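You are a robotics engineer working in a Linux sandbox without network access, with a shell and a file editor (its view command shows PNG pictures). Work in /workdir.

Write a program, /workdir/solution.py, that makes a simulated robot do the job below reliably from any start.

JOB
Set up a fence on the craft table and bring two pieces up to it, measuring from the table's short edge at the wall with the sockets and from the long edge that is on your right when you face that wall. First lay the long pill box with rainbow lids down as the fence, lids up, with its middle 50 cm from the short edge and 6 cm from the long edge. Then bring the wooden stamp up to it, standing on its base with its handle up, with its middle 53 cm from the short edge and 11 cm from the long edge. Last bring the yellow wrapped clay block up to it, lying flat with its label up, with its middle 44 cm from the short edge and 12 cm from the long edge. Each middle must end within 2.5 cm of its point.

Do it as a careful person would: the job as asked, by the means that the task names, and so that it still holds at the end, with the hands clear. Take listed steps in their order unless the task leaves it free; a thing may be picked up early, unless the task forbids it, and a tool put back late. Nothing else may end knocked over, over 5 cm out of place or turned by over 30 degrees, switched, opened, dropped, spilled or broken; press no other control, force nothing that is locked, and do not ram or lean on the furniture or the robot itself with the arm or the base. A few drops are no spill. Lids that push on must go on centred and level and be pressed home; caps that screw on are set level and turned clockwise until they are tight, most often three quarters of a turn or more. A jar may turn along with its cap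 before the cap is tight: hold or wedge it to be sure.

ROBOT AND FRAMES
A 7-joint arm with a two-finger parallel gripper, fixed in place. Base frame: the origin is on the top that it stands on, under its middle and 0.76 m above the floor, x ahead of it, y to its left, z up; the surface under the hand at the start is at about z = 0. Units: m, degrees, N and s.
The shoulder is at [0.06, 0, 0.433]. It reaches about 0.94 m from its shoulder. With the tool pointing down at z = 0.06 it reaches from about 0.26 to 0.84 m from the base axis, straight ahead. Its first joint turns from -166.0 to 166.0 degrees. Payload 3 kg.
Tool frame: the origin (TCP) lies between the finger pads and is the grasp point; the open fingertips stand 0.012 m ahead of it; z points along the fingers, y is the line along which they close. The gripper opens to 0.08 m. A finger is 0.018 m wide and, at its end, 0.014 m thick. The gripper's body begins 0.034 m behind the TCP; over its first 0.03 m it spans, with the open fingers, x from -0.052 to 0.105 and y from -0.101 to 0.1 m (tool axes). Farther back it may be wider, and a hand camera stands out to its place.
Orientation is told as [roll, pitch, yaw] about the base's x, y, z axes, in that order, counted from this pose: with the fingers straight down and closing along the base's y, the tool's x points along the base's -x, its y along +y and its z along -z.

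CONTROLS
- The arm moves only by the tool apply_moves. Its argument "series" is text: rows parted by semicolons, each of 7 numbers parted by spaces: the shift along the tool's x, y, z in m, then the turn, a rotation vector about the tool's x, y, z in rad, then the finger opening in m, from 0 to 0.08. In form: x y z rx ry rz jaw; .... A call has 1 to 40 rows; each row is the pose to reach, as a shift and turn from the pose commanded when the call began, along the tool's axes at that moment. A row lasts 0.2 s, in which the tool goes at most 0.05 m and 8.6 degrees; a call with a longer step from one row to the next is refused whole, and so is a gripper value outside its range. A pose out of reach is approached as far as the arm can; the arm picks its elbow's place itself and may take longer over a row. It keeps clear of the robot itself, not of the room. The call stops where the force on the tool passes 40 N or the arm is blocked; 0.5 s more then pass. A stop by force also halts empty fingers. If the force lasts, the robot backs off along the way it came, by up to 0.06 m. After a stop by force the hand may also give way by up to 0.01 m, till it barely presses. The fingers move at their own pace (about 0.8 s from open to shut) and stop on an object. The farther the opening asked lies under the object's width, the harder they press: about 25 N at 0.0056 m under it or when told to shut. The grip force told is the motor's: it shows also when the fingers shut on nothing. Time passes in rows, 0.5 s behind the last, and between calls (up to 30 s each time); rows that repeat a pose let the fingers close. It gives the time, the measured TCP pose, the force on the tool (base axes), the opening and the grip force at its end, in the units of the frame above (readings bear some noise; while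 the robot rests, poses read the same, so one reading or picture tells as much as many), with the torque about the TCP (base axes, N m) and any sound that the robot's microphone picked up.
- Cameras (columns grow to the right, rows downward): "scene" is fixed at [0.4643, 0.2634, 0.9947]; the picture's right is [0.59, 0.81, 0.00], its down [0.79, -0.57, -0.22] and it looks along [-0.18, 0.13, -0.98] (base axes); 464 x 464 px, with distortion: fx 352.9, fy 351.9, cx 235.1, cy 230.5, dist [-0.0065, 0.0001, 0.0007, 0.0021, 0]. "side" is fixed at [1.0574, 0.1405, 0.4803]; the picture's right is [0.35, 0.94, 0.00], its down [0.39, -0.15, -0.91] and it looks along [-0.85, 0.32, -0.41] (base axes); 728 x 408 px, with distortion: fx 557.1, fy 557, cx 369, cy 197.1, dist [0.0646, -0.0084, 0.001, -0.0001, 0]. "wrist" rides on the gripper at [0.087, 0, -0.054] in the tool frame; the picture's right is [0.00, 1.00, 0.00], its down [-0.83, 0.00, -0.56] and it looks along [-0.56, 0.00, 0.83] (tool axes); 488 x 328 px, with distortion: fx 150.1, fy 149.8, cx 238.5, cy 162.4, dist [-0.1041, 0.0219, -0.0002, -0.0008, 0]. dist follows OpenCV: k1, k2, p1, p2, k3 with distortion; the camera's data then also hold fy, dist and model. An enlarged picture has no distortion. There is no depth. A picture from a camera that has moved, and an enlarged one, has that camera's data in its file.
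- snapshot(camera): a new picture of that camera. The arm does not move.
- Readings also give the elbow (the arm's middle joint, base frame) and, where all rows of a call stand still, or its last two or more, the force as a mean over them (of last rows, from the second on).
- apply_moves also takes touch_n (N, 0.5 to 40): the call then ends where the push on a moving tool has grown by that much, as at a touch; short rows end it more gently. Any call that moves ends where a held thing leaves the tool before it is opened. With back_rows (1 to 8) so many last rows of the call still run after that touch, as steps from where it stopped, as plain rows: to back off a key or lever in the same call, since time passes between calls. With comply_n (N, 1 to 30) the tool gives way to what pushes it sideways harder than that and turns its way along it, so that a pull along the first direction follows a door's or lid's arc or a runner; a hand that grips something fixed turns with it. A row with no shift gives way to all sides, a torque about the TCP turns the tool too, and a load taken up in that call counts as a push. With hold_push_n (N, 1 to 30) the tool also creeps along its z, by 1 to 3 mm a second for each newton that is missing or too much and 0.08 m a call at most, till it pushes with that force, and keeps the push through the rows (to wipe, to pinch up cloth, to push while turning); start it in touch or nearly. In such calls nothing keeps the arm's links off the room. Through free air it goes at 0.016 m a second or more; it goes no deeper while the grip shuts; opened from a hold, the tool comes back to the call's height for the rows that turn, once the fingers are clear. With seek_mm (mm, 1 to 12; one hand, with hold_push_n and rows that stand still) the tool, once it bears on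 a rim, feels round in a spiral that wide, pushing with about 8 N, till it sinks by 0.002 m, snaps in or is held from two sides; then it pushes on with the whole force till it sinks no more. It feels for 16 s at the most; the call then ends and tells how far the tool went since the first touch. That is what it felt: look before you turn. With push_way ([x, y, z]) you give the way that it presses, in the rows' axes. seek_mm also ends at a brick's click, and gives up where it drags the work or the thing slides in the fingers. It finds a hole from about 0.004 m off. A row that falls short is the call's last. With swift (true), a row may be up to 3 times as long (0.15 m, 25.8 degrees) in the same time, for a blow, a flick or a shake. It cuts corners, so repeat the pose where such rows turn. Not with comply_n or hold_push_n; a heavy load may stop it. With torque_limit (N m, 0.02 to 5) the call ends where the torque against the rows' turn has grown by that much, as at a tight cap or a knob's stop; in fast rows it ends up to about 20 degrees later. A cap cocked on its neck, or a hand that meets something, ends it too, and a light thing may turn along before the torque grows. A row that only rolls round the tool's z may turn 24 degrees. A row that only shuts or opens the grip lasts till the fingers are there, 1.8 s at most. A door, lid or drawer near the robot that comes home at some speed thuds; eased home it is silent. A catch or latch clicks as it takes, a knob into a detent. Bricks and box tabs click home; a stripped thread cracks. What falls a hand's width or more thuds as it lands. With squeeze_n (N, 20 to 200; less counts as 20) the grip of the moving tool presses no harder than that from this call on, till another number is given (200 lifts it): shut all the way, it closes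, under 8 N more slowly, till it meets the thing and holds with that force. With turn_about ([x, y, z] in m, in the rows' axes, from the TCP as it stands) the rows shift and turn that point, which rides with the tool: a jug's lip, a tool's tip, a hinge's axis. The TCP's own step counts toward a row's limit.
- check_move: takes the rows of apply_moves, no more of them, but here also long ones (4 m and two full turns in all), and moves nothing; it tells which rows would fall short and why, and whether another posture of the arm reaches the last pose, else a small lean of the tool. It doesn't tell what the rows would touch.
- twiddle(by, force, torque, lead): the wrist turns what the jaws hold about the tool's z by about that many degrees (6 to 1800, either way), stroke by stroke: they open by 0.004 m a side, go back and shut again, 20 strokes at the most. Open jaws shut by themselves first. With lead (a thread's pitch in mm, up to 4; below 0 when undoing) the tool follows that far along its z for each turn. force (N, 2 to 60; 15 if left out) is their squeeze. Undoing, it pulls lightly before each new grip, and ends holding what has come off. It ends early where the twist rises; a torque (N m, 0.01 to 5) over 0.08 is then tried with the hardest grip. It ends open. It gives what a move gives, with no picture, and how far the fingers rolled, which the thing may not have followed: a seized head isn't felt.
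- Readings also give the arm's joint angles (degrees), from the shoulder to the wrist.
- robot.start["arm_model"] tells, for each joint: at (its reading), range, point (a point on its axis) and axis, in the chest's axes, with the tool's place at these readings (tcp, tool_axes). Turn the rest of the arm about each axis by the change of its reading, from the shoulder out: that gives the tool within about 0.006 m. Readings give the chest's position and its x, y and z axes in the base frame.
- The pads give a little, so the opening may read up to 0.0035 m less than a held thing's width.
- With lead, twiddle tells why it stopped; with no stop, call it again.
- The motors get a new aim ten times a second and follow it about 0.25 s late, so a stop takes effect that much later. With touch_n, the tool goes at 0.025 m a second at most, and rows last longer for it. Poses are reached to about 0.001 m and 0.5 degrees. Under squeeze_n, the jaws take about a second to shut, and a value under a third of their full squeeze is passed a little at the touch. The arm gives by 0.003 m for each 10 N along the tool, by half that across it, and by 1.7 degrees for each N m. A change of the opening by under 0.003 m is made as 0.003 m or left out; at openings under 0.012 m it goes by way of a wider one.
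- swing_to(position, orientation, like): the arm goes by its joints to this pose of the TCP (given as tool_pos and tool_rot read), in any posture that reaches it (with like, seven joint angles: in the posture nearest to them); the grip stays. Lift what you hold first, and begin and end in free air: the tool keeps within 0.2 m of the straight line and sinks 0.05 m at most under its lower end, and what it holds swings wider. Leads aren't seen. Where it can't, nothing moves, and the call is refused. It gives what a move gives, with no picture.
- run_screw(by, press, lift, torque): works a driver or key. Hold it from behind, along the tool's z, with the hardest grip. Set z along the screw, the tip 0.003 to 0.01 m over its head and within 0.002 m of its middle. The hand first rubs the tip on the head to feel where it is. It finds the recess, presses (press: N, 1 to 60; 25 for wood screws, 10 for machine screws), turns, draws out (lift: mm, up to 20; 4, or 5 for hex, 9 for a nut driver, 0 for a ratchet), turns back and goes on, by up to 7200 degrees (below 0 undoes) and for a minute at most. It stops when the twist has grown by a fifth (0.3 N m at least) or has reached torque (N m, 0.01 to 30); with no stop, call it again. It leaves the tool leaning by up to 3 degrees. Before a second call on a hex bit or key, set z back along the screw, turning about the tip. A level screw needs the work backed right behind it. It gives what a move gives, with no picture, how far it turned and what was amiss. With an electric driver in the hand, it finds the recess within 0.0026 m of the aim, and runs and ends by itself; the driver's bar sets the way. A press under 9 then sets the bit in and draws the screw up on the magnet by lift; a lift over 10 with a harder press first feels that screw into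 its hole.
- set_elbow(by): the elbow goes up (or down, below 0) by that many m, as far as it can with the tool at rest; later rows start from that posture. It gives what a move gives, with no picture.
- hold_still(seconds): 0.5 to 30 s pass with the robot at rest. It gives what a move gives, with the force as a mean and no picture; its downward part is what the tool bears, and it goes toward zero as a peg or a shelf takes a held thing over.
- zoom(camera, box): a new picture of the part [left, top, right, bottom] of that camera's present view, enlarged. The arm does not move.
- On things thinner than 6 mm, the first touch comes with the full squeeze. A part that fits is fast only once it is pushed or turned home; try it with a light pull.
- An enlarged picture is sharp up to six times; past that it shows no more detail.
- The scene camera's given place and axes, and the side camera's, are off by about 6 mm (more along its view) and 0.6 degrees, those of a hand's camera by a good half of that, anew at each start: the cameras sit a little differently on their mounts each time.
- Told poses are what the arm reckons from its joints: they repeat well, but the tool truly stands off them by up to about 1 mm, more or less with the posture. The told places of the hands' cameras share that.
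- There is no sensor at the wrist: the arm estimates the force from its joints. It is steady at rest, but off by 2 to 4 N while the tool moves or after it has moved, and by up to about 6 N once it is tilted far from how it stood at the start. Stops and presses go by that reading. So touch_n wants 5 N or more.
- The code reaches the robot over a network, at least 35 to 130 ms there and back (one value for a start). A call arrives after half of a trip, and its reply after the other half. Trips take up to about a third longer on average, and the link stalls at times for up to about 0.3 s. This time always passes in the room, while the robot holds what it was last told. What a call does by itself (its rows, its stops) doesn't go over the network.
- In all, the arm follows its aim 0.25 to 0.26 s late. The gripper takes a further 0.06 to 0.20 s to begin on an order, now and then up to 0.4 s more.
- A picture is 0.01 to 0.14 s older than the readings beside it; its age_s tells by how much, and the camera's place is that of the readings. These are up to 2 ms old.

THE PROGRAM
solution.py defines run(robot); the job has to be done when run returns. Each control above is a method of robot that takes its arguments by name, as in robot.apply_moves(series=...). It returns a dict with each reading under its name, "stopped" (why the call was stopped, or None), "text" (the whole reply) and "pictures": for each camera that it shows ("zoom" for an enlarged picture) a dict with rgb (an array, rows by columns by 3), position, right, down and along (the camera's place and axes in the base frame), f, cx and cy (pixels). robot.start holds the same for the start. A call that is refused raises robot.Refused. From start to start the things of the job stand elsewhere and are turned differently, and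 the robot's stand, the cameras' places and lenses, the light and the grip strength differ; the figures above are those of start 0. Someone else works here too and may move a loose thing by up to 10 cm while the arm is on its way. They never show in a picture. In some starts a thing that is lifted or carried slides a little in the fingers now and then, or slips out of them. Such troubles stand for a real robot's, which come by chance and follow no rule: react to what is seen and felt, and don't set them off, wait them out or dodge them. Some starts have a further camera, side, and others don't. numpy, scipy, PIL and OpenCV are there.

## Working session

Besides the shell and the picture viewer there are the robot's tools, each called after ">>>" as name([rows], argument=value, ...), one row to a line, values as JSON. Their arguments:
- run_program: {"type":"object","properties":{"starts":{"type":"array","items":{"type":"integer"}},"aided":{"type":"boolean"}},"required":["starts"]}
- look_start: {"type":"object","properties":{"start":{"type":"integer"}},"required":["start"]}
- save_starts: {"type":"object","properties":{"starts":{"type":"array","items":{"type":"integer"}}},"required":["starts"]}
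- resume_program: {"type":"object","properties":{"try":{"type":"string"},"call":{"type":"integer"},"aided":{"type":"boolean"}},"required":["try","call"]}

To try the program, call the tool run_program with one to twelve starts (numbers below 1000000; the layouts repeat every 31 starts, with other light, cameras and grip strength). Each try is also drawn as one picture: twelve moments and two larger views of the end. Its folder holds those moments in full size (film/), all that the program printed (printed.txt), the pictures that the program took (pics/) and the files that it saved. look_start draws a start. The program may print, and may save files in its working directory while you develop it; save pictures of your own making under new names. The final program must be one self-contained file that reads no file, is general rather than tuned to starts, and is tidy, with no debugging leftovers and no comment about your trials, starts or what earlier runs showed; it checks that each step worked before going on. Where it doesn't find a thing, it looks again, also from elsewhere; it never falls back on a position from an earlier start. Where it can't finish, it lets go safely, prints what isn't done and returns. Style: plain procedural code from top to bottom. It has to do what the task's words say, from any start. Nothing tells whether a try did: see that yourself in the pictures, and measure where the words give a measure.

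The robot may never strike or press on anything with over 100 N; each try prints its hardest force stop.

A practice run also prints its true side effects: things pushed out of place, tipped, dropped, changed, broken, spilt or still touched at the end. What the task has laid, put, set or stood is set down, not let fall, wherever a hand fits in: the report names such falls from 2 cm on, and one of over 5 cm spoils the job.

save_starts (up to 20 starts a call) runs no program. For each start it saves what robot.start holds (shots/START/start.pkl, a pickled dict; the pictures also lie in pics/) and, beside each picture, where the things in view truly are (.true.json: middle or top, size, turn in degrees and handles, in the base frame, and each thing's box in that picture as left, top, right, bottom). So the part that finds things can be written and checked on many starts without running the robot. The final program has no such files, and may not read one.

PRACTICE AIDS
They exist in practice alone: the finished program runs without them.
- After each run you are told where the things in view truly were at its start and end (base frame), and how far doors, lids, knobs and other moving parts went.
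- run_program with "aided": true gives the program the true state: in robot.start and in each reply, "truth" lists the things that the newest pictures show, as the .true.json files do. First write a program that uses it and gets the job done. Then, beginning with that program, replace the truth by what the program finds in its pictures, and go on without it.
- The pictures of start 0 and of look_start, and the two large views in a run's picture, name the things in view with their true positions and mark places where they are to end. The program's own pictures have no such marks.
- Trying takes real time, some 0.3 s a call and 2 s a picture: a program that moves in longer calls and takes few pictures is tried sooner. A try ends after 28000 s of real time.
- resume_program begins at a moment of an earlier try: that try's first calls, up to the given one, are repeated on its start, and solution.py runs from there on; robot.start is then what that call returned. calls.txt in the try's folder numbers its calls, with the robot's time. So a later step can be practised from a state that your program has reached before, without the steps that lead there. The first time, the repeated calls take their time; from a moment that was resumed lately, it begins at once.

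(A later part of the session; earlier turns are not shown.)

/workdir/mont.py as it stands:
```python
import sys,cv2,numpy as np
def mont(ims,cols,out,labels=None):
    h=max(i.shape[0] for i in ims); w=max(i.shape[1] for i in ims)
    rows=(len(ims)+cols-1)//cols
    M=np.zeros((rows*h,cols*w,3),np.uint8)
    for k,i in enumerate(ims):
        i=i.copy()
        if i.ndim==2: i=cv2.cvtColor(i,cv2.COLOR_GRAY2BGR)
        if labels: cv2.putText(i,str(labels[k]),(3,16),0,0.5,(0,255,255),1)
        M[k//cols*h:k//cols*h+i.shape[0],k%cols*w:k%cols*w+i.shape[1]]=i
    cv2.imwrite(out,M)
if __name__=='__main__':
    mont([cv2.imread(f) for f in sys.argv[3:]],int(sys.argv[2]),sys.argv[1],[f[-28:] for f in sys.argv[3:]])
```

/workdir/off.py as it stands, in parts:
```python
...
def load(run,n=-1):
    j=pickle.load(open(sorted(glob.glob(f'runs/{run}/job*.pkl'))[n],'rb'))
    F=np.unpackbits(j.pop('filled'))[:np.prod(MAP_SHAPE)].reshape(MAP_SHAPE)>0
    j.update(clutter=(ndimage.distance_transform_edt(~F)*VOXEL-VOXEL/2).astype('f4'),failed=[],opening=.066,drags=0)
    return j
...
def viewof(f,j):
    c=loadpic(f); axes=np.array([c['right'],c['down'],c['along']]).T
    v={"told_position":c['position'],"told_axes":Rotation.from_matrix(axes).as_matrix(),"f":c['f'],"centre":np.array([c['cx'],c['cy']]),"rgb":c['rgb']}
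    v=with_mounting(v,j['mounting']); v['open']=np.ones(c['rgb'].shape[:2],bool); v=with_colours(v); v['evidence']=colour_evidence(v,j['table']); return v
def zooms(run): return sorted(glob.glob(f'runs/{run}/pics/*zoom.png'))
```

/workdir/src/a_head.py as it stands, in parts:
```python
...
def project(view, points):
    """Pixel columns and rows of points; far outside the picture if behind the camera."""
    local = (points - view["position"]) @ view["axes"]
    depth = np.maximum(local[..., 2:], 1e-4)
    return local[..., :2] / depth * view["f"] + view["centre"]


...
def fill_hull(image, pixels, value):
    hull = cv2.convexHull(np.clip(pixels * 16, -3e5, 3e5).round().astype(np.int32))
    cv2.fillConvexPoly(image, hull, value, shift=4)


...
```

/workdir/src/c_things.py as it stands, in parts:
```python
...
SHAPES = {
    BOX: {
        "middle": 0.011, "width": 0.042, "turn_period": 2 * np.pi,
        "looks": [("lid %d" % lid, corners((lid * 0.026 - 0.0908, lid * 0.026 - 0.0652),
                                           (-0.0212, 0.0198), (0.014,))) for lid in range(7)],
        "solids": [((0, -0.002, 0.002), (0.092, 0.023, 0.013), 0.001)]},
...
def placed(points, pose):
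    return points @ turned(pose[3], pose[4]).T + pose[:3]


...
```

```bash
cd /workdir && cat src/e_plan.py
```

```text
# ---------------------------------------------------------------- planning

TIP_GAP = 0.0025        # between the fingertips and the table in a grip
KNOB = 0.0205           # the stamp is held this far above its middle
HOVER = 0.11
LIFTS = (0.025, 0.04, 0.06, 0.1)
PICK_OPENINGS = {BOX: (0.074, 0.06), STAMP: (0.07, 0.046), CLAY: (0.08, 0.07, 0.062)}
RELEASE_OPENINGS = {BOX: 0.066, STAMP: 0.048, CLAY: 0.059}
# The fence lies a little towards the edge, to leave room for a finger behind it.
AIMS = {BOX: (0.50, 0.056), STAMP: (0.533, 0.11), CLAY: (0.44, 0.12)}


def gap_cost(gap):
    gap = np.maximum(gap, -0.02)
    tight = np.where(gap > 0, 40 * np.exp(-gap / 0.0025), 40 - 4e4 * gap)
    return tight + 3 * np.exp(-gap / 0.01)


def reach_cost(poses):
    spare = reach_to_spare(poses)
    wrist_radius = np.sum(wrist_offset(poses)[..., :2] * heading(bearing_of(poses)), axis=-1)
    cramped = (np.maximum(0.19 - wrist_radius, 0.0) / 0.02) ** 2
    return np.where(spare > 0.0005, 12 * np.exp(-np.maximum(spare, 0) / 0.005) + cramped, np.inf)


def grips(name, pose):
    """Ways to hold a thing as [side, offset, pitch], and what each costs by itself."""
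    pitches = np.radians([-25, -15, -8, 0, 8, 15, 20, 25, 30, 37, 45])
    if name == BOX:
        ways = corners((0, np.pi), np.linspace(-0.07, 0.07, 15), pitches[:-2])
        return ways, (ways[:, 1] / 0.025) ** 2 + (ways[:, 2] / 0.17) ** 2
    if name == CLAY:
        ways = corners(np.arange(4) * np.pi / 2, np.linspace(-0.03, 0.03, 13), pitches)
        ways = ways[abs(ways[:, 1]) < 0.0205 + 0.016 * np.sin(ways[:, 2] * np.sign(ways[:, 1]))]
        return ways, (ways[:, 1] / 0.007) ** 2 + (ways[:, 2] / 0.26) ** 2
    if pose[4] == 0:
        ways = corners(np.arange(16) * np.pi / 8, (0.0,), pitches[:-1])
        return ways, (ways[:, 2] / 0.2) ** 2 + 1.5 * np.cos(ways[:, 0]) ** 2
    leans = np.radians([-15, 0, 15, 30, 45, 55, 62])
    ways = np.vstack([corners((0.0,), (0.0,), leans - np.pi / 2),
                      corners((np.pi,), (0.0,), leans[:4] + np.pi / 2)])
    return ways, np.zeros(len(ways))


def tip_depth(pitch):
    """How far the fingertips reach below the TCP."""
    return 0.012 * np.cos(pitch) + 0.009 * abs(np.sin(pitch))


def tool_poses(name, ways, poses):
    """The tool's poses when it holds the thing at these poses in these ways."""
    side, offset, pitch = np.moveaxis(ways, -1, 0)
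    yaw = poses[..., 3] + side
    pitch = pitch + poses[..., 4] * np.round(np.cos(side))
    if name == STAMP:
        position = poses[..., :3] + turned(poses[..., 3], poses[..., 4])[..., 2] * KNOB
    else:
        position = poses[..., :3] * [1.0, 1.0, 0.0]
    level = position[..., :2] + offset[..., None] * heading(yaw)
    height = np.maximum(position[..., 2], tip_depth(pitch) + TIP_GAP)
    return np.concatenate([level, np.stack([height, unwound(yaw, level), pitch], -1)], axis=-1)


def goal_places(job, name):
    """Poses for a thing at and close to its point, and what each costs."""
    steps = np.array([-0.009, -0.0045, 0.0, 0.0045, 0.009, 0.0135])
    turns = {BOX: (0.0, np.pi),
             STAMP: np.pi / 2 + np.radians([0, 180, 12, -12, 192, 168]),
             CLAY: np.radians(np.arange(0, 360, 15))}[name]
    options = corners(steps, steps, turns)
    options = options[np.hypot(options[:, 0], options[:, 1]) < (0.0065 if name == BOX else 0.0145)]
    middles = table_point(job["table"], *(options[:, :2] + AIMS[name]).T)
    poses = np.c_[middles, np.full(len(options), SHAPES[name]["middle"]),
                  job["table"][2] + options[:, 2], np.zeros(len(options))]
    askew = wrapped(options[:, 2], np.pi / 2)
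    tabs_inward = (name == BOX) & (options[:, 2] > 0)
    costs = (np.hypot(options[:, 0], options[:, 1]) / 0.005) ** 2 + (askew / 0.2) ** 2
    return poses, costs + 4 * tabs_inward


def spare_places(job, name):
    """Poses on open table, in easy reach and off the goals, and what each costs."""
    table, now = job["table"], job["things"][name]
    spots = table_point(table, *corners(np.arange(0.3, 1.0, 0.03), np.arange(0.1, 0.34, 0.03),
                                        (0.0,))[:, :2].T)
    radius = np.linalg.norm(spots - SHOULDER[:2], axis=1)
    distance = np.linalg.norm(spots - now[:2], axis=1)
    others = other_things(job, name)
    goals = {other: goal_places(job, other)[0][0] for other in GOALS if other != name}
    probe = np.c_[spots, np.full(len(spots), 0.01)]
    room = free_space(job, probe, others)
    room_above = free_space(job, probe + [0, 0, 0.05], others)
    off_goals = np.min([np.linalg.norm(spots - goal[:2], axis=1) for goal in goals.values()], 0)
    costs = (((radius - 0.52) / 0.12) ** 2 + 6 * distance + 60 * np.maximum(0.09 - room, 0)
             + 100 * np.maximum(0.06 - room_above, 0) + 50 * (distance < 0.04)
             + (0 if name == BOX else 200 * np.maximum(0.17 - off_goals, 0)))
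    poses, pose_costs = [], []
    for index in np.argsort(costs)[:30]:
        for turn in (0, 2) if name == BOX else range(4):
            yaw = table[2] + turn * np.pi / 2
            poses.append([*spots[index], SHAPES[name]["middle"], yaw, 0.0])
            pose_costs.append(costs[index])
        if now[4] != 0:
            poses.append([*spots[index], LYING_HEIGHT, bearing_of(spots[index]) + np.pi, now[4]])
            pose_costs.append(costs[index] + 25)
    return np.array(poses), np.array(pose_costs)


def other_things(job, *names):
    return {name: pose for name, pose in job["things"].items() if name not in names}


def raised(poses, height):
    return poses + [0, 0, height, 0, 0]


def way_up(pose):
    """From a grip's pose straight up off the thing, then on to a pose to look from."""
    return np.array([raised(pose, 0.04), within_reach(raised(pose, 0.065), 0.004),
                     within_reach(raised(pose, HOVER), 0.012)])


def surface_points(name):
    return np.vstack([box_points(middle, np.array(half) - 0.2 * radius, 0.016)
                      for middle, half, radius in SHAPES[name]["solids"]])


def standing_cost(job, poses, opening, others):
    """What it costs to bring the open hand down to these poses, or up from them."""
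    return gap_cost(np.minimum(clearance(job, poses, opening, others),
                               clearance(job, way_up(poses)[-1], opening, others) - 0.005))


def ranked_transfers(job, name, places, place_costs, others, count=40):
    """The cheapest ways to take a thing to one of the places, each with another grip."""
    pose, surface = job["things"][name], surface_points(name)
    ways, costs = grips(name, pose)
    picks = tool_poses(name, ways, pose[None])
    costs = costs + reach_cost(picks) + reach_cost(raised(picks, 0.04))
    for failed in job["failed"]:
        costs += 15 * (np.linalg.norm((picks - failed) * [1, 1, 1, 0.04, 0.04], axis=1) < 0.014)
    usable = np.isfinite(costs)
    ways, costs, picks = ways[usable], costs[usable], picks[usable]
    if not len(ways):
        return []
    by_opening = np.array([standing_cost(job, picks, opening, {**others, name: pose})
                           for opening in PICK_OPENINGS[name]])
    costs = costs + by_opening.min(axis=0)
    puts = tool_poses(name, ways[:, None], places[None])
    surfaces = np.array([placed(surface, place) for place in places])
    place_costs = place_costs + gap_cost(free_space(job, surfaces, others).min(axis=1))
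    bounds = (costs[:, None] + place_costs + reach_cost(puts)
              + 0.5 * abs(puts[..., 3] - picks[:, None, 3])
              + np.where(abs(puts[..., 4]) > 1.1, np.inf, 0.0))
    order = np.argsort(bounds, axis=None)
    order = order[np.isfinite(bounds.ravel()[order])][:4500]
    best = {}
    for batch in np.array_split(order, max(len(order) // 150, 1)):
        found = sorted(plan["cost"] for plan in best.values())
        if not len(batch) or (len(found) >= 8 and bounds.flat[batch[0]] > found[0] + 3):
            break
        rows, columns = np.unravel_index(batch, bounds.shape)
        totals = bounds[rows, columns] + standing_cost(job, puts[rows, columns],
                                                       RELEASE_OPENINGS[name], others)
        for row, column, total in zip(rows, columns, totals):
            if row not in best or total < best[row]["cost"]:
                best[row] = {"name": name, "cost": total, "grip": ways[row], "pick": picks[row],
                             "put": puts[row, column], "place": places[column],
                             "opening": PICK_OPENINGS[name][by_opening[:, row].argmin()]}
    return sorted(best.values(), key=lambda plan: plan["cost"])[:count]


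def carrying_way(job, plan):
    """The lowest, shortest clear way for the held thing, as waypoints; None if there is none."""
    name, pick, put = plan["name"], plan["pick"], plan["put"]
    load = (placed(surface_points(name), job["things"][name]) - pick[:3]) @ tool_axes(pick)
    others = other_things(job, name)
    chance = np.random.default_rng(0)
    routes = [np.array([pick, put])]
    for count in [1] * 60 + [2] * 60:
        vias = pick + np.sort(chance.uniform(0, 1, (count, 1)), axis=0) * (put - pick)
        vias[:, :2] += chance.normal(0, 0.07, (count, 2))
        vias[:, 3] = pick[3] + np.sort(chance.uniform(-0.3, 1.3, count).clip(0, 1)) * (put - pick)[3]
        routes.append(np.vstack([pick, within_reach(vias, 0.01), put]))
    options = [(150 * lift + 8 * np.linalg.norm(np.diff(route[:, :2], axis=0), axis=1).sum()
                + 0.3 * len(route), raised(route, lift)) for route in routes for lift in LIFTS]
    best_cost, best_route = np.inf, None
    for cost, route in sorted(options, key=lambda option: option[0]):
        if cost >= best_cost:
            break
        poses = np.vstack([route[0], subdivided(route, 0.015, 0.12)])
        if reach_to_spare(poses).min() < 0.0003:
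            continue
        middles = poses[:, :3] + tool_axes(poses) @ load.mean(axis=0)
        from_edge = on_table(job["table"], middles)[1]
        cost += 400 * np.maximum(np.minimum(0.07, from_edge[[0, -1]].min()) - from_edge, 0).max()
        cost += 60 * np.maximum(0.06 - from_edge, 0).mean()
        if cost < best_cost:
            ends = [raised(end, height) for end, top in ((pick, route[0]), (put, route[-1]))
                    for height in np.arange(0.04, top[2] - end[2], 0.02)]
            gaps = clearance(job, np.vstack([poses, *ends]), SHAPES[name]["width"], others, load)
            cost += gap_cost(gaps.min() - 0.002)
        if cost < best_cost:
            best_cost, best_route = cost, route
    return best_route if best_cost < 70 else None


def free_ways(job, goal):
    """The clear ways for the empty hand to a pose in free air, the most direct one first."""
    start = present_pose(job)
    goal = np.r_[goal[:3], unwound(goal[3], goal), goal[4]]
    ways = [[goal]]
    for height in (0.0, 0.17, 0.26):
        ends = [within_reach(np.r_[pose[:2], max(pose[2], height), pose[3:]])
                for pose in (start, goal)]
        inward = [np.r_[SHOULDER[:2] + 0.55 * heading(bearing_of(pose)), pose[2:]] for pose in ends]
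        ways += [[*ends, goal], [ends[0], *inward, ends[1], goal], [*inward, goal]]
    clear = []
    for way in ways:
        poses = np.vstack([start, subdivided([start, *way], 0.02, 0.15)])
        gaps = clearance(job, poses, job["opening"], job["things"])
        wanted = np.minimum(0.025, np.minimum(gaps[0] + 0.003 * np.arange(-1, len(gaps) - 1),
                                              gaps[-1] + 0.003 * np.arange(len(gaps) - 2, -2, -1)))
        if gaps[-1] > 0.003 and (gaps > wanted).all():
            clear.append(way)
    return clear


def first_workable(robot, job, plans):
    """The first of the plans that has a clear way and that the arm can follow."""
    for plan in plans:
        down, up = way_up(plan["pick"])[::-1], way_up(plan["put"])
        there = next((way for way in free_ways(job, down[0])[:4] if arm_can_follow(
            robot, job, [*way, *down[1:], plan["pick"]], plan["opening"])), None)
        route = None if there is None else carrying_way(job, plan)
        if route is not None and arm_can_follow(
                robot, job, [*there, *down[1:], plan["pick"], *route, plan["put"], *up],
                RELEASE_OPENINGS[plan["name"]]):
            return dict(plan, route=route)
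    return None


def plan_step(robot, job, name):
    """The next transfer for a thing: to its goal, or first to a spare place.

    Where another of the things is in the way, that one is put aside first.
    """
    places, costs = goal_places(job, name)
    others = other_things(job, name)
    direct = ranked_transfers(job, name, places, costs, others)
    choices = [(plan["cost"], dict(plan, final=True)) for plan in direct]
    if not direct or direct[0]["cost"] > 20:
        easy = dict(job, things={**job["things"], name: spare_places(job, name)[0][0]})
        later = ranked_transfers(easy, name, places, costs, others)
        if later and job["detours"][name] < 3:
            choices += [(plan["cost"] + later[0]["cost"] + 8, plan) for plan in
                        ranked_transfers(job, name, *spare_places(job, name), others)]
        for other in set(others) & set(GOALS):
            freed = ranked_transfers(job, name, places, costs, other_things(job, name, other))
            if freed and job["detours"][other] < 2:
                extra = freed[0]["cost"] + (60 if is_in_place(job, other) else 12)
                if not choices or extra < min(cost for cost, _ in choices):
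                    choices += [(plan["cost"] + extra, plan) for plan in ranked_transfers(
                        job, other, *spare_places(job, other), other_things(job, other))]
    choices.sort(key=lambda choice: choice[0])
    return first_workable(robot, job, [plan for _, plan in choices if plan["cost"] < 150])


def plan_drag(robot, job):
    """Where the shut fingertips start and end that slide the clay into the open; or None."""
    clay, others = job["things"][CLAY], other_things(job, CLAY)
    spots = np.linspace(-0.019, 0.019, 5)
    starts = np.array([[*spot, 0.0, bearing_of(clay) + turn, pitch]
                       for spot in placed(corners(spots, spots, (0.0,)), clay)[:, :2]
                       for turn in np.radians(np.arange(-90, 200, 15))
                       for pitch in np.radians([-35, -30, -15, 0, 15, 30, 40])])
    starts[:, 2] = 2 * clay[2] + tip_depth(starts[:, 4])
    start_costs = (reach_cost(raised(starts, -0.002)) + (starts[:, 4] / 0.4) ** 2
                   + (np.linalg.norm(starts[:, :2] - clay[:2], axis=1) / 0.01) ** 2)
    usable = np.isfinite(start_costs)
    if not usable.any():
        return None
    starts = starts[usable]
    start_costs = start_costs[usable] + standing_cost(job, starts, 0.0, others)
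    length, way, _ = corners((0.05, 0.07, 0.09), np.radians(np.arange(0, 360, 20)), (0.0,)).T
    shifts = np.c_[length[:, None] * heading(way), np.zeros((len(way), 3))]
    surface = placed(surface_points(CLAY), clay)
    parts = np.linspace(0.2, 1.0, 5)
    gaps = np.array([free_space(job, surface + part * shifts[:, None, :3], others).min(axis=1)
                     for part in parts])
    ends = clay + shifts
    shift_costs = (gap_cost(gaps.min(axis=0)) + 150 * np.maximum(0.09 - gaps[-1], 0)
                   + 200 * np.maximum(np.linalg.norm(ends[:, :2] - SHOULDER[:2], axis=1) - 0.74, 0)
                   + 900 * np.maximum(0.07 - on_table(job["table"], ends)[1], 0) + 20 * length)
    options = []
    for first, second in itertools.product(np.argsort(start_costs)[:20], np.argsort(shift_costs)[:8]):
        poses = starts[first] + parts[:, None] * shifts[second]
        cost = (start_costs[first] + shift_costs[second] + reach_cost(poses).max()
                + standing_cost(job, poses, 0.0, others).max())
        options.append((cost, starts[first], poses[-1]))
    for cost, start, end in sorted(options, key=lambda option: option[0])[:30]:
        down = way_up(start)[::-1]
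        if cost < 90 and any(arm_can_follow(robot, job, [*way, *down[1:], start, end], 0.0)
                             for way in free_ways(job, down[0])[:4]):
            log(True, "drag c%.0f" % cost, np.round(on_table(job["table"], start), 3), np.round(on_table(job["table"], end), 3), np.degrees(start[3:] - [job["table"][2], 0]).round())  # DEV
            return start, end
    return None


def miss_of(job, name):
    """How far a thing's middle is from its point."""
    return float(np.linalg.norm(np.subtract(on_table(job["table"], job["things"][name]),
                                            GOALS[name])))


def is_in_place(job, name, within=0.019):
    pose = job["things"].get(name)
    if pose is None:
        return False
    in_line = name != BOX or abs(wrapped(pose[3] - job["table"][2], np.pi)) < 0.1
    return miss_of(job, name) < within and pose[4] == 0 and in_line
```

```bash
cd /workdir && cat src/b_table.py src/d_map.py; cat off.py ed.py build.sh
```

```text
# ---------------------------------------------------------------- the table

def table_outline(view):
    """Pixels on the outline of the table top, where it ends inside the picture."""
    teal = cv2.morphologyEx(view["teal"].astype(np.uint8), cv2.MORPH_OPEN, np.ones((3, 3)))
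    outlines, _ = cv2.findContours(teal, cv2.RETR_EXTERNAL, cv2.CHAIN_APPROX_NONE)
    outlines = [outline[:, 0] for outline in outlines if cv2.contourArea(outline) > 600]
    pixels = np.vstack(outlines) if outlines else np.zeros((0, 2), int)
    inner = ndimage.binary_erosion(view["open"], iterations=3)
    return pixels.astype(float), inner[pixels[:, 1], pixels[:, 0]]


def rough_table(views):
    """The table as [corner x, corner y, direction to the wall], or None if it isn't seen.

    The robot stands on the table and faces its longer part, which ends at the wall.
    """
    points, real = [], []
    for view in views:
        pixels, is_edge = table_outline(view)
        ground = on_plane(view, pixels)[:, :2]
        camera = view["position"]
        near = np.linalg.norm(ground - camera[:2], axis=1) < 3.5 * camera[2]
        points.append(ground[near])
        real.append(is_edge[near])
    points, real = np.vstack(points), np.concatenate(real)
    if real.sum() < 100:
        return None
    angles = np.radians(np.arange(360.0))
    distances = points @ heading(angles).T
    support, offsets = np.zeros(360), np.zeros(360)
    for index in range(360):
        outermost = np.percentile(distances[:, index], 99.0)
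        close = real & (abs(distances[:, index] - outermost) < 0.012 + 0.015 * abs(outermost))
        if close.sum() > 20:
            across = points[close] @ heading(angles[index] + np.pi / 2)
            support[index] = len(np.unique(np.round(across / 0.02))) * 0.02
            offsets[index] = np.median(distances[close, index])
    right = (np.arange(360) - 90) % 360
    both = np.where((offsets > 0.8) & (support > 0.12) & (support[right] > 0.15),
                    support + support[right], 0.0)
    if both.max() == 0:
        return None
    wall = int(ndimage.uniform_filter1d(both, 3, mode="wrap").argmax())
    corner = (offsets[wall] * heading(angles[wall])
              + offsets[right[wall]] * heading(angles[right[wall]]))
    return np.r_[corner, wrapped(angles[wall])]


def sample(image, pixels):
    """The image's values at the pixels (rows by columns by 2); zero outside it."""
    return cv2.remap(image.astype(np.float32), pixels.astype(np.float32), None, cv2.INTER_LINEAR)


def edge_ends(table, edge):
    """Both ends of the near part of the short edge (0) or of the long edge (1)."""
    spans = (([0.0, 0.0], [0.015, 0.55]), ([0.015, 1.1], [0.0, 0.0]))
    return np.c_[table_point(table, *np.array(spans[edge])), np.zeros(2)]


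def edge_pixels(view, table, edge, width):
    """Pixels, finer than whole ones, where the teal ends within width pixels of that edge."""
    points = np.linspace(*edge_ends(table, edge), 220)
    points = points[(points - view["position"]) @ view["axes"][:, 2] > 0.05]
    if len(points) < 10 or min(on_table(table, view["position"])) < 0.02:
        return np.zeros((0, 2))
    pixels = project(view, points)
    along = (pixels[-1] - pixels[0]) / np.linalg.norm(pixels[-1] - pixels[0])
    outward = np.array([-along[1], along[0]])
    beyond = project(view, points[0] + np.r_[0.01 * heading(table[2] - edge * np.pi / 2), 0.0])
    outward *= np.sign((beyond - pixels[0]) @ outward)
    steps = np.arange(-width - 4.0, width + 4.1, 0.5)
    lines = pixels[:, None] + steps[:, None] * outward
    colour = sample(view["smooth"][..., 1] - view["smooth"][..., 0], lines)
    teal, seen = sample(view["teal"], lines), sample(view["open"], lines)
    drop = colour[:, :-2] - colour[:, 2:]
    found = []
    for row in range(len(lines)):
        peak = 7 + int(drop[row, 7:-7].argmax())
        near = np.arange(peak - 4, peak + 5)
        if (seen[row, peak - 7:peak + 9].min() > 0.99 and teal[row, peak - 7:peak - 3].min() > 0.99
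                and teal[row, peak + 6:peak + 9].max() < 0.01 and drop[row, peak] > 0.01):
            weights = np.maximum(drop[row, near] - 0.3 * drop[row, peak], 0.0)
            found.append(pixels[row] + outward * np.average(steps[near + 1], weights=weights))
    return np.array(found).reshape(-1, 2)


def edge_misses(view, table, edge, pixels):
    """Distances in pixels from where that edge should show."""
    ends = (edge_ends(table, edge) - view["position"]) @ view["axes"]
    line = np.cross(ends[0], ends[1])
    return ((pixels - view["centre"]) @ line[:2] + view["f"] * line[2]) / np.hypot(*line[:2])


def fine_table(views, table):
    """Fit the table's edges and the camera's mounting to all views; None if they don't agree."""
    values = np.r_[table, np.zeros(6)]
    mounting_spread = np.repeat([0.0025, 0.0045], 3)
    for width in (20, 6, 3):
        marks = [(view, edge, edge_pixels(with_mounting(view, values[3:]), values[:3], edge, width))
                 for view in views for edge in (0, 1)]
        marks = [mark for mark in marks if len(mark[2]) >= 12]
        if {edge for _, edge, _ in marks} != {0, 1}:
            return None

        def misses(guess):
            return [edge_misses(with_mounting(view, guess[3:]), guess[:3], edge, pixels)
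                    for view, edge, pixels in marks]

        def residuals(guess):
            soft = [np.sign(miss) * np.sqrt(np.log1p((miss / (width / 6)) ** 2) * 6 / len(miss))
                    for miss in misses(guess)]
            return np.concatenate(soft + [guess[3:] / mounting_spread])

        values = optimize.least_squares(residuals, values, x_scale=0.005).x
    if np.median(abs(np.concatenate(misses(values)))) > 1.0:
        return None
    return values[:3], values[3:]


# ---------------------------------------------------------------- the clutter

VOXEL = 0.004
MAP_START = np.array([0.04, 0.0, 0.004])    # from the short edge, from the long edge, height
MAP_SHAPE = (290, 150, 38)
FLAT_HEIGHT = 0.009
WALL_SOLIDS = [((0.0, 0.37, 0.3), (0.06, 0.8, 0.5), 0.001),     # the wall with its plugs
               ((0.0, 0.37, 0.6), (0.172, 0.8, 0.334), 0.001)]  # its shelf, with a margin


def map_layer(table, height):
    """The base-frame points of one level layer of the map."""
    from_short, from_long = np.indices(MAP_SHAPE[:2]) * VOXEL + MAP_START[:2, None, None]
    return np.dstack([table_point(table, from_short, from_long), np.full(MAP_SHAPE[:2], height)])


def bare_table(view):
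    """Pixels of the table top itself, its stains and specks included."""
    stain = ((view["hue"] > 56) & (view["hue"] < 165) & (view["saturation"] > 0.16)
             & (view["saturation"] < 0.5) & view["open"])
    teal = view["teal"] & ((view["hue"] < view["table_hue"] + 9) | (view["saturation"] < 0.55))
    bare = cv2.morphologyEx((teal | stain).astype(np.uint8), cv2.MORPH_CLOSE, np.ones((4, 4)),
                            borderValue=1)
    return cv2.erode(bare, np.ones((3, 3))) > 0


def flat_cells(view, earlier, table):
    """The map's cells in which the view sees a flat thing just as an earlier one did."""
    pixels = project(view, cv2.resize(map_layer(table, FLAT_HEIGHT - 0.002), None, fx=2, fy=2))
    grey = np.log(sample(view["smooth"].mean(axis=-1), pixels) + 0.02)
    view["texture"] = cv2.GaussianBlur(grey, (0, 0), 1) - cv2.GaussianBlur(grey, (0, 0), 4)
    view["covered"] = sample(view["open"] & ~view["teal"], pixels) > 0.9
    flat = np.zeros(grey.shape, np.uint8)
    for other in earlier:
        if np.linalg.norm(view["position"] - other["position"]) > 0.1:
            both, ones, others = (cv2.blur(first["texture"] * second["texture"], (15, 15)) for
                                  first, second in ((view, other), (view, view), (other, other)))
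            flat |= (view["covered"] & other["covered"]
                     & (both > 0.6 * np.sqrt(abs(ones * others) + 1e-12)))
    return cv2.morphologyEx(flat, cv2.MORPH_OPEN, np.ones((21, 21)))[::2, ::2]


def add_to_map(job, view):
    """Mark voxels as free where the view sees the table through them, else count a hit."""
    table = job["table"]
    known = silhouette(view, np.zeros(5), ROBOT_SOLIDS, 0.008)
    poses = {**job["things"], **{name: one["pose"] for name, one in view["sightings"].items()}}
    for name, pose in poses.items():
        known |= silhouette(view, pose, SHAPES[name]["solids"], 0.005)
    rows, columns = np.indices(known.shape)
    cells = on_plane(view, np.stack([columns, rows], axis=-1), FLAT_HEIGHT - 0.002)
    cells = (np.dstack(on_table(table, cells)) - MAP_START[:2]) / VOXEL
    on_flat = sample(flat_cells(view, job["mapped"], table), cells[..., ::-1]) > 0.99
    usable = view["open"] & ~known & over_table(view, table, 0.008)
    dark = view["value"] < 0.2 * view["table_value"]
    kinds = np.select([usable & bare_table(view), usable & on_flat, usable & ~dark], [1, 2, 3], 0)
    ground = map_layer(table, 0.0)
    for level in range(MAP_SHAPE[2]):
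        height = MAP_START[2] + VOXEL * level
        pixels = project(view, ground + [0, 0, height]).astype(np.float32)
        kind = cv2.remap(kinds.astype(np.uint8), pixels, None, cv2.INTER_NEAREST)
        job["free"][..., level] |= (kind == 1) | ((kind == 2) & (height > FLAT_HEIGHT))
        job["hits"][..., level] += kind > 1
    job["mapped"].append({key: view[key] for key in ("position", "texture", "covered")})


def clutter_distances(job):
    """Distances to whatever else stands on the table, on the map's grid.

    Shiny sides mirror the table's colour, so a low voxel with many hits is filled underneath.
    """
    filled = (job["hits"] >= 2) & ~job["free"]
    certain = (filled & (job["hits"] >= 4))[..., 10::-1]
    filled[..., 10::-1] |= np.logical_or.accumulate(certain, axis=2)
    filled = np.logical_and.accumulate(filled, axis=2)
    if not filled.any():
        return np.ones(MAP_SHAPE, np.float32)
    return (ndimage.distance_transform_edt(~filled) * VOXEL - VOXEL / 2).astype(np.float32)


def solid_distance(points, solids):
    """Distances from points to the nearest of some rounded boxes; negative inside."""
    nearest = np.inf
    for middle, half, radius in solids:
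        beyond = [abs(points[..., axis] - middle[axis]) - (half[axis] - radius) for axis in range(3)]
        outside = np.sqrt(sum(np.maximum(part, 0.0) ** 2 for part in beyond))
        inside = np.minimum(np.maximum(np.maximum(*beyond[:2]), beyond[2]), 0.0)
        nearest = np.minimum(nearest, outside + inside - radius)
    return nearest


def free_space(job, points, others):
    """Distances from points to the clutter, the wall, the robot's body and the other things."""
    local = np.stack([*on_table(job["table"], points), points[..., 2]], axis=-1)
    cells = np.moveaxis((local - MAP_START) / VOXEL, -1, 0)
    distance = ndimage.map_coordinates(job["clutter"], cells, order=1, mode="nearest")
    distance = distance + np.maximum(cells[2] - MAP_SHAPE[2], 0.0) * VOXEL
    distance = np.minimum(distance, solid_distance(local, WALL_SOLIDS))
    distance = np.minimum(distance, solid_distance(points, ROBOT_SOLIDS))
    for name, pose in others.items():
        about = (points - pose[:3]) @ turned(pose[3], pose[4])
        distance = np.minimum(distance, solid_distance(about, SHAPES[name]["solids"]))
    return distance


def box_points(middle, half, spacing):
    """Points on the faces of a box."""
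    lines = [np.linspace(-size, size, int(np.ceil(2 * size / spacing)) + 1) for size in half]
    points = corners(*lines)
    return points[(abs(points) > np.array(half) - 1e-9).any(axis=1)] + middle


def hand_body_points():
    """Points on the hand without its fingers: body, block, camera with its stalk, and wrist."""
    across = np.linspace(-0.101, 0.101, 15)
    body = [corners((-0.019, 0.0, 0.019), across, (-0.034,))]
    for back in (0.05, 0.068, 0.088, 0.11):
        half = 0.019 + (back - 0.034) * 0.13
        body += [corners((-half, half), across, (-back,)),
                 corners((0.0,), (-0.101, 0.101), (-back,))]
    block = box_points((-0.04, 0.0, -0.064), (0.012, 0.017, 0.019), 0.02)
    camera = box_points((0, 0, 0), (0.0135,) * 3, 0.02) @ turned(0.0, -0.59).T + (0.094, 0, -0.066)
    stalk = np.linspace((0.04, 0.0, -0.084), (0.08, 0.0, -0.068), 4)
    wrist = rings((0.05, -0.125), (0.055, -0.17), (0.06, -0.23), (0.06, -0.29))
    return np.vstack(body + [block, camera, stalk, wrist])


def finger_points(opening):
    outline = [(0.0, 0.012), (0.007, 0.012), (0.0145, 0.012), (0.0145, 0.003), (0.0145, -0.006),
               (0.018, -0.013), (0.022, -0.02), (0.026, -0.027), (0.0, -0.006)]
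    return np.array([(x, side * (opening / 2 + out), z) for side in (-1, 1)
                     for out, z in outline for x in (-0.009, 0.0, 0.009)])


HAND_BODY = hand_body_points()
BODY_MARGIN = 0.003


def clearance(job, poses, opening, others, load=None):
    """For each tool pose, the least gap around the hand and its load (points in tool axes)."""
    fingers = finger_points(opening)
    points = np.vstack([HAND_BODY, fingers] + ([] if load is None else [load]))
    world = points @ tool_axes(poses).transpose(0, 2, 1) + poses[:, None, :3]
    gaps = free_space(job, world, others)
    body = slice(len(HAND_BODY))
    gaps[:, body] = np.minimum(gaps[:, body], world[:, body, 2]) - BODY_MARGIN
    return gaps.min(axis=1)
from dev import *
import sys,time
for f in sorted(glob.glob('src/[a-g]_*.py')): exec(open(f).read())
def log(loud,*w): print(*w)
def arm_can_follow(*a): return True
def load(run,n=-1):
    j=pickle.load(open(sorted(glob.glob(f'runs/{run}/job*.pkl'))[n],'rb'))
    F=np.unpackbits(j.pop('filled'))[:np.prod(MAP_SHAPE)].reshape(MAP_SHAPE)>0
    j.update(clutter=(ndimage.distance_transform_edt(~F)*VOXEL-VOXEL/2).astype('f4'),failed=[],opening=.066,drags=0)
    return j
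def hmap(j,k=3):
    H=(j['clutter']<0).sum(2)*.004
    im=cv2.applyColorMap(np.clip(H/.1*255,0,255).astype('u1').T,cv2.COLORMAP_JET); im[H.T==0]=40
    im=cv2.resize(im,None,fx=k,fy=k,interpolation=0)
    for n,p in j['things'].items():
        P=placed(solid_corners(SHAPES[n]['solids'][0]),p); uv=(np.c_[on_table(j['table'],P)]-MAP_START[:2])/VOXEL*k+k/2
        cv2.polylines(im,[cv2.convexHull(uv.round().astype('i4'))],True,(255,255,255))
    return im
def viewof(f,j):
    c=loadpic(f); axes=np.array([c['right'],c['down'],c['along']]).T
    v={"told_position":c['position'],"told_axes":Rotation.from_matrix(axes).as_matrix(),"f":c['f'],"centre":np.array([c['cx'],c['cy']]),"rgb":c['rgb']}
    v=with_mounting(v,j['mounting']); v['open']=np.ones(c['rgb'].shape[:2],bool); v=with_colours(v); v['evidence']=colour_evidence(v,j['table']); return v
def zooms(run): return sorted(glob.glob(f'runs/{run}/pics/*zoom.png'))
def sub(f,a,b):
    f='/workdir/src/'+[n for n in __import__('os').listdir('/workdir/src') if n.startswith(f+'_')][0]
    s=open(f).read(); assert s.count(a)==1,(f,a,s.count(a)); open(f,'w').write(s.replace(a,b))
def cut(f,start,end,new):
    f='/workdir/src/'+[n for n in __import__('os').listdir('/workdir/src') if n.startswith(f+'_')][0]
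    s=open(f).read(); i=s.index(start); j=s.index(end,i+1) if end else len(s); open(f,'w').write(s[:i]+new+s[j:])
#!/bin/bash
cd /workdir
if [ "$1" = final ]; then cat src/[a-g]_*.py | grep -v '# DEV$' | sed -e :a -e '/^\n*$/{$d;N;ba' -e '}' > solution.py; else cat src/[a-g]_*.py > solution.py; fi
python -c "import ast;ast.parse(open('solution.py').read())"; wc -l solution.py
```

```bash
cd /workdir && ls runs | tr '\n' ' '; ls shots | tr '\n' ' '; cat dev.py; ls runs/014_start8 runs/014_start8/pics | head -60
```

```text
002_start0 003_start0 004_start0 005_start0 006_start1 006_start17 006_start6 007_start2 008_start0 008_start10 008_start18 008_start19 008_start6 008_start7 009_start0 010_start0 011_start1 011_start6 012_start6 013_start1 013_start6 014_start11 014_start3 014_start4 014_start5 014_start8 014_start9 0 1 10 11 12 13 14 15 16 17 18 19 2 3 4 5 6 7 8 9 import json,glob,pickle,numpy as np,cv2
from mont import mont
def start(s): return pickle.load(open(f'shots/{s}/start.pkl','rb'))
def truth(s):
    th=[]
    for f in glob.glob(f'shots/{s%31}/pics/*.true.json'):
        for t in json.load(open(f))['things']:
            if not any(t['name']==u['name'] and t.get('centre')==u.get('centre') for u in th): th.append(t)
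    return th
def true_table(s):
    T=[t for t in truth(s) if t['name']=='craft table']
    if not T: return None
    T=T[0]; a=np.radians(T['yaw']); u=np.array([np.cos(a),np.sin(a)]); c=np.array(T['top'][:2])
    if u[0]<0: u=-u
    v=np.array([-u[1],u[0]])
    return c+u*.85-v*.37, np.arctan2(u[1],u[0])
def loadpic(f):
    c=json.load(open(f[:-4]+'.json')); c={k:(np.array(v) if isinstance(v,list) else v) for k,v in c.items()}
    c['rgb']=np.ascontiguousarray(cv2.imread(f)[...,::-1]); return c
def dproj(c,P):
    d=P-c['position']; z=np.maximum(d@c['along'],1e-3); x=d@c['right']/z; y=d@c['down']/z
    k=c.get('dist',np.zeros(5)); r=x*x+y*y; g=1+k[0]*r+k[1]*r*r
    return (c['cx']+c['f']*(x*g+2*k[2]*x*y+k[3]*(r+2*x*x))).astype('f4'),(c['cy']+c.get('fy',c['f'])*(y*g+2*k[3]*x*y+k[2]*(r+2*y*y))).astype('f4')
def ortho(c,O,ex,ey,x0,x1,y0,y1,res):
    X,Y=np.meshgrid(np.arange(x0,x1,res),np.arange(y1,y0,-res))
    P=np.array(O)+X[...,None]*np.array(ex)+Y[...,None]*np.array(ey)
    return cv2.remap(np.ascontiguousarray(c['rgb'][...,::-1]),*dproj(c,P),1)
def grid(im,x0,x1,y0,y1,res,g):
    o=im.copy()
    for x in np.arange(np.ceil(x0/g),x1/g): cv2.line(o,(int((x*g-x0)/res),0),(int((x*g-x0)/res),9999),(0,0,255) if x%5==0 else (0,255,255),1)
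    for y in np.arange(np.ceil(y0/g),y1/g): cv2.line(o,(0,int((y1-y*g)/res)),(9999,int((y1-y*g)/res)),(0,0,255) if y%5==0 else (0,255,255),1)
    return cv2.addWeighted(im,.7,o,.3,0)
runs/014_start8:
calls.txt
film
film.png
job01.pkl
job02.pkl
job03.pkl
job04.pkl
job05.pkl
log.txt
pics
printed.txt
solution.py

runs/014_start8/pics:
000_scene.json
000_scene.png
000_side.json
000_side.png
000_wrist.json
000_wrist.png
003_zoom.json
003_zoom.png
007_zoom.json
007_zoom.png
010_zoom.json
010_zoom.png
014_zoom.json
014_zoom.png
017_zoom.json
017_zoom.png
021_zoom.json
021_zoom.png
024_zoom.json
024_zoom.png
027_zoom.json
027_zoom.png
031_zoom.json
031_zoom.png
034_zoom.json
034_zoom.png
041_zoom.json
041_zoom.png
044_zoom.json
044_zoom.png
046_zoom.json
046_zoom.png
051_zoom.json
051_zoom.png
059_zoom.json
059_zoom.png
062_zoom.json
062_zoom.png
064_zoom.json
064_zoom.png
078_zoom.json
078_zoom.png
085_zoom.json
085_zoom.png
088_zoom.json
```

```bash
cd /workdir && cat > c1.py <<'E'
from off import *
def hs(rgb):
    h,s,v=cv2.cvtColor(np.float32(rgb).reshape(1,1,3),cv2.COLOR_RGB2HSV)[0,0]; return h,s,v
out={}
for run in sorted(glob.glob('runs/*')):
    run=run[5:]
    if not glob.glob(f'runs/{run}/job*.pkl'): continue
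    s=int(run.split('start')[1])
    if s in out: continue
    try: j=load(run,0)
    except Exception as e: continue
    cols={}
    for f in zooms(run)[1:10]:
        v=viewof(f,j)
        cols.setdefault('table',[]).append(v['smooth'][v['teal']][::50])
        for name in SHAPES:
            if name not in j['things']: continue
            m=np.zeros(v['open'].shape,np.uint8)
            looks=SHAPES[name]['looks']
            for k,(c,p) in enumerate(looks,1):
                P=placed(p,j['things'][name])
                if ((P-v['position'])@v['axes'][:,2]).min()>.05: fill_hull(m,project(v,P),k)
            for k,(c,p) in enumerate(looks,1):
                mm=cv2.erode((m==k).astype('u1'),np.ones((5,5)))>0
                cols.setdefault(c,[]).append(v['smooth'][mm])
    out[s]={c:np.median(np.vstack(x),0) for c,x in cols.items() if sum(map(len,x))>20}
pickle.dump(out,open('viz/cols.pkl','wb'))
keys=['table']+['lid %d'%i for i in range(7)]+['wood','yellow','purple','label']
ref=np.mean([o['table']/o['table'].mean() for o in out.values()],0); print(ref)
for mode in (0,1):
    print(keys)
    for s,o in out.items():
        g=ref/(o['table']/o['table'].mean()) if mode else 1
        print('%3d'%s,' '.join('%3.0f/%.2f'%hs(o[k]*g)[:2] if k in o else '   -    ' for k in keys), np.round(g,2), '%.2f'%o['table'].max())
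E
python c1.py
```

```text
[0.72912616 1.1399813  1.1308925 ]
['table', 'lid 0', 'lid 1', 'lid 2', 'lid 3', 'lid 4', 'lid 5', 'lid 6', 'wood', 'yellow', 'purple', 'label']
  2 173/0.31   3/0.55  28/0.74  49/0.76 123/0.54 196/0.67 245/0.52 304/0.47  31/0.73  45/0.80 305/0.66  26/0.15 1 0.48
  0 178/0.40   3/0.86  34/0.93  52/0.90 127/0.74 195/0.87 241/0.66 296/0.61  36/0.61  50/0.85 299/0.78  56/0.05 1 0.45
 10 180/0.36   2/0.90  34/0.92  53/0.84 132/0.63 198/0.77 240/0.58 291/0.55  35/0.61  50/0.81 297/0.68  53/0.06 1 0.55
 18 181/0.34   3/0.87  35/0.94  53/0.89 126/0.65 198/0.78 241/0.60 293/0.58  33/0.59  49/0.74 297/0.72  51/0.04 1 0.60
 19 185/0.44 358/0.65  37/0.80  57/0.81 136/0.69 200/0.80 239/0.59 280/0.52  37/0.74  51/0.89 291/0.78 102/0.03 1 0.50
  6 183/0.37   2/0.58  30/0.60  51/0.42 128/0.42 201/0.47 240/0.44 290/0.39  33/0.65  48/0.85 298/0.71  36/0.03 1 0.57
  7 170/0.41   4/0.75  31/0.78  50/0.78 126/0.64 194/0.81 241/0.61 301/0.58  36/0.71  48/0.86 308/0.83  45/0.15 1 0.40
  1 180/0.37   1/0.61  33/0.85  52/0.83 128/0.62 199/0.77 241/0.58 292/0.50  34/0.60  49/0.83 300/0.73  43/0.06 1 0.48
 11 186/0.43   3/0.77  34/0.93  51/0.86 122/0.58 198/0.80 244/0.69 296/0.66  35/0.76  50/0.82 293/0.78 193/0.01 1 0.43
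  3 186/0.41   0/0.82  33/0.91  52/0.88 131/0.71 198/0.85 241/0.66 291/0.62  34/0.67  49/0.83 295/0.77  31/0.04 1 0.46
  4 176/0.30   4/0.53  28/0.55  48/0.44 119/0.31 203/0.47 243/0.44 302/0.34  33/0.69  47/0.81 302/0.66  34/0.12 1 0.62
  5 181/0.37   2/0.78  35/0.86  53/0.82 126/0.68 196/0.80 242/0.62 296/0.57  34/0.58  49/0.82 297/0.74  48/0.04 1 0.49
  8 167/0.27   4/0.79  30/0.86  46/0.77 116/0.51 195/0.68 247/0.51 311/0.52  31/0.63  43/0.75 311/0.71  31/0.16 1 0.60
  9 168/0.34   5/0.84  34/0.93  50/0.91 121/0.68 194/0.82 244/0.61 306/0.54  34/0.65  48/0.81 308/0.73  44/0.14 1 0.52
['table', 'lid 0', 'lid 1', 'lid 2', 'lid 3', 'lid 4', 'lid 5', 'lid 6', 'wood', 'yellow', 'purple', 'label']
  2 179/0.36   2/0.50  30/0.71  54/0.74 128/0.57 197/0.70 240/0.53 291/0.47  34/0.70  49/0.78 296/0.66  42/0.06 [0.94 1.01 1.04] 0.48
  0 179/0.36   3/0.87  32/0.93  49/0.91 126/0.72 196/0.86 243/0.66 301/0.62  32/0.63  47/0.86 303/0.79  24/0.10 [1.04 0.98 0.99] 0.45
 10 179/0.36   2/0.90  34/0.92  53/0.84 131/0.63 198/0.77 240/0.58 292/0.55  35/0.62  49/0.81 299/0.68  49/0.07 [1.01 1.   0.99] 0.55
 18 179/0.36   4/0.86  36/0.93  55/0.88 127/0.66 197/0.79 240/0.60 291/0.57  35/0.58  51/0.73 295/0.71  98/0.04 [0.98 1.01 1.  ] 0.60
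 19 179/0.36 360/0.68  33/0.82  51/0.84 132/0.65 197/0.77 244/0.56 295/0.50  33/0.77  46/0.90 302/0.77  29/0.15 [1.1  1.   0.95] 0.50
  6 179/0.36   3/0.59  31/0.61  52/0.43 126/0.42 198/0.46 239/0.43 292/0.38  34/0.66  49/0.85 299/0.70  61/0.05 [1.   1.01 0.99] 0.57
  7 179/0.36   3/0.76  27/0.79  45/0.78 126/0.61 198/0.80 243/0.64 302/0.61  31/0.72  44/0.86 309/0.84  19/0.16 [1.04 0.96 1.02] 0.40
  1 179/0.36   2/0.61  32/0.85  51/0.83 128/0.62 198/0.76 241/0.57 294/0.49  34/0.60  49/0.83 301/0.74  38/0.07 [1.01 1.   0.99] 0.48
 11 179/0.36   4/0.80  31/0.94  47/0.88 116/0.58 195/0.77 247/0.67 307/0.67  32/0.79  46/0.84 302/0.77  25/0.11 [1.08 1.   0.95] 0.43
  3 179/0.36   1/0.83  32/0.92  49/0.89 129/0.70 196/0.84 242/0.64 299/0.60  32/0.70  46/0.85 302/0.77  30/0.12 [1.05 1.01 0.96] 0.46
  4 179/0.36   4/0.48  33/0.51  59/0.38 130/0.36 202/0.52 237/0.47 285/0.34  37/0.66  52/0.79 293/0.65  97/0.06 [0.93 1.02 1.03] 0.62
  5 179/0.36   2/0.78  34/0.87  52/0.83 126/0.68 196/0.80 242/0.61 298/0.57  34/0.59  49/0.82 299/0.73  43/0.07 [1.01 1.   0.99] 0.49
  8 179/0.36   3/0.75  35/0.83  55/0.72 126/0.54 197/0.73 239/0.54 291/0.50  38/0.56  52/0.70 296/0.68 136/0.05 [0.89 1.02 1.07] 0.60
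  9 179/0.36   5/0.82  35/0.92  52/0.90 124/0.69 197/0.83 243/0.63 296/0.55  35/0.62  49/0.79 302/0.72  48/0.06 [0.96 0.98 1.05] 0.52
```

```bash
cd /workdir && cat > c2.py <<'E'
import pickle,numpy as np,cv2
out=pickle.load(open('viz/cols.pkl','rb'))
def hs(rgb):
    h,s,v=cv2.cvtColor(np.float32(rgb).reshape(1,1,3),cv2.COLOR_RGB2HSV)[0,0]; return h,s,v
keys=['table']+['lid %d'%i for i in range(7)]+['wood','yellow','purple','label']
for a,b in ((0,0),(0,1),(.5,1),(1,1),(.7,.7)):
    H=[]
    for s,o in out.items():
        k=o['table'][1]/o['table'][2]; g=np.array([k**-a,1,k**b])
        H.append([hs(o[c]*g)[0] for c in keys[:-1]]+[hs(o['label']*g)[1]*100])
    H=np.array(H); H[:,1]=(H[:,1]+180)%360-180
    print(a,b,' '.join('%3.0f..%3.0f'%(x,y) for x,y in zip(H.min(0),H.max(0))))
E
python c2.py
```

```text
0 0 167..186  -2..  5  28.. 37  46.. 57 116..136 194..203 239..247 280..311  31.. 37  43.. 51 291..311   1.. 16
0 1 180..180  -1..  4  27.. 37  46.. 57 119..135 196..205 239..246 284..305  30.. 37  43.. 51 294..306   4.. 12
0.5 1 180..180  -1..  5  28.. 36  48.. 56 119..134 196..204 239..245 286..302  32.. 37  45.. 50 295..304   3.. 10
1 1 180..180  -1..  5  29.. 36  49.. 55 118..134 196..204 238..246 287..304  32.. 39  47.. 52 297..302   3.. 11
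0.7 0.7 176..182  -1..  5  28.. 36  49.. 55 119..134 196..204 239..245 285..302  32.. 38  46.. 51 295..305   4.. 11
```

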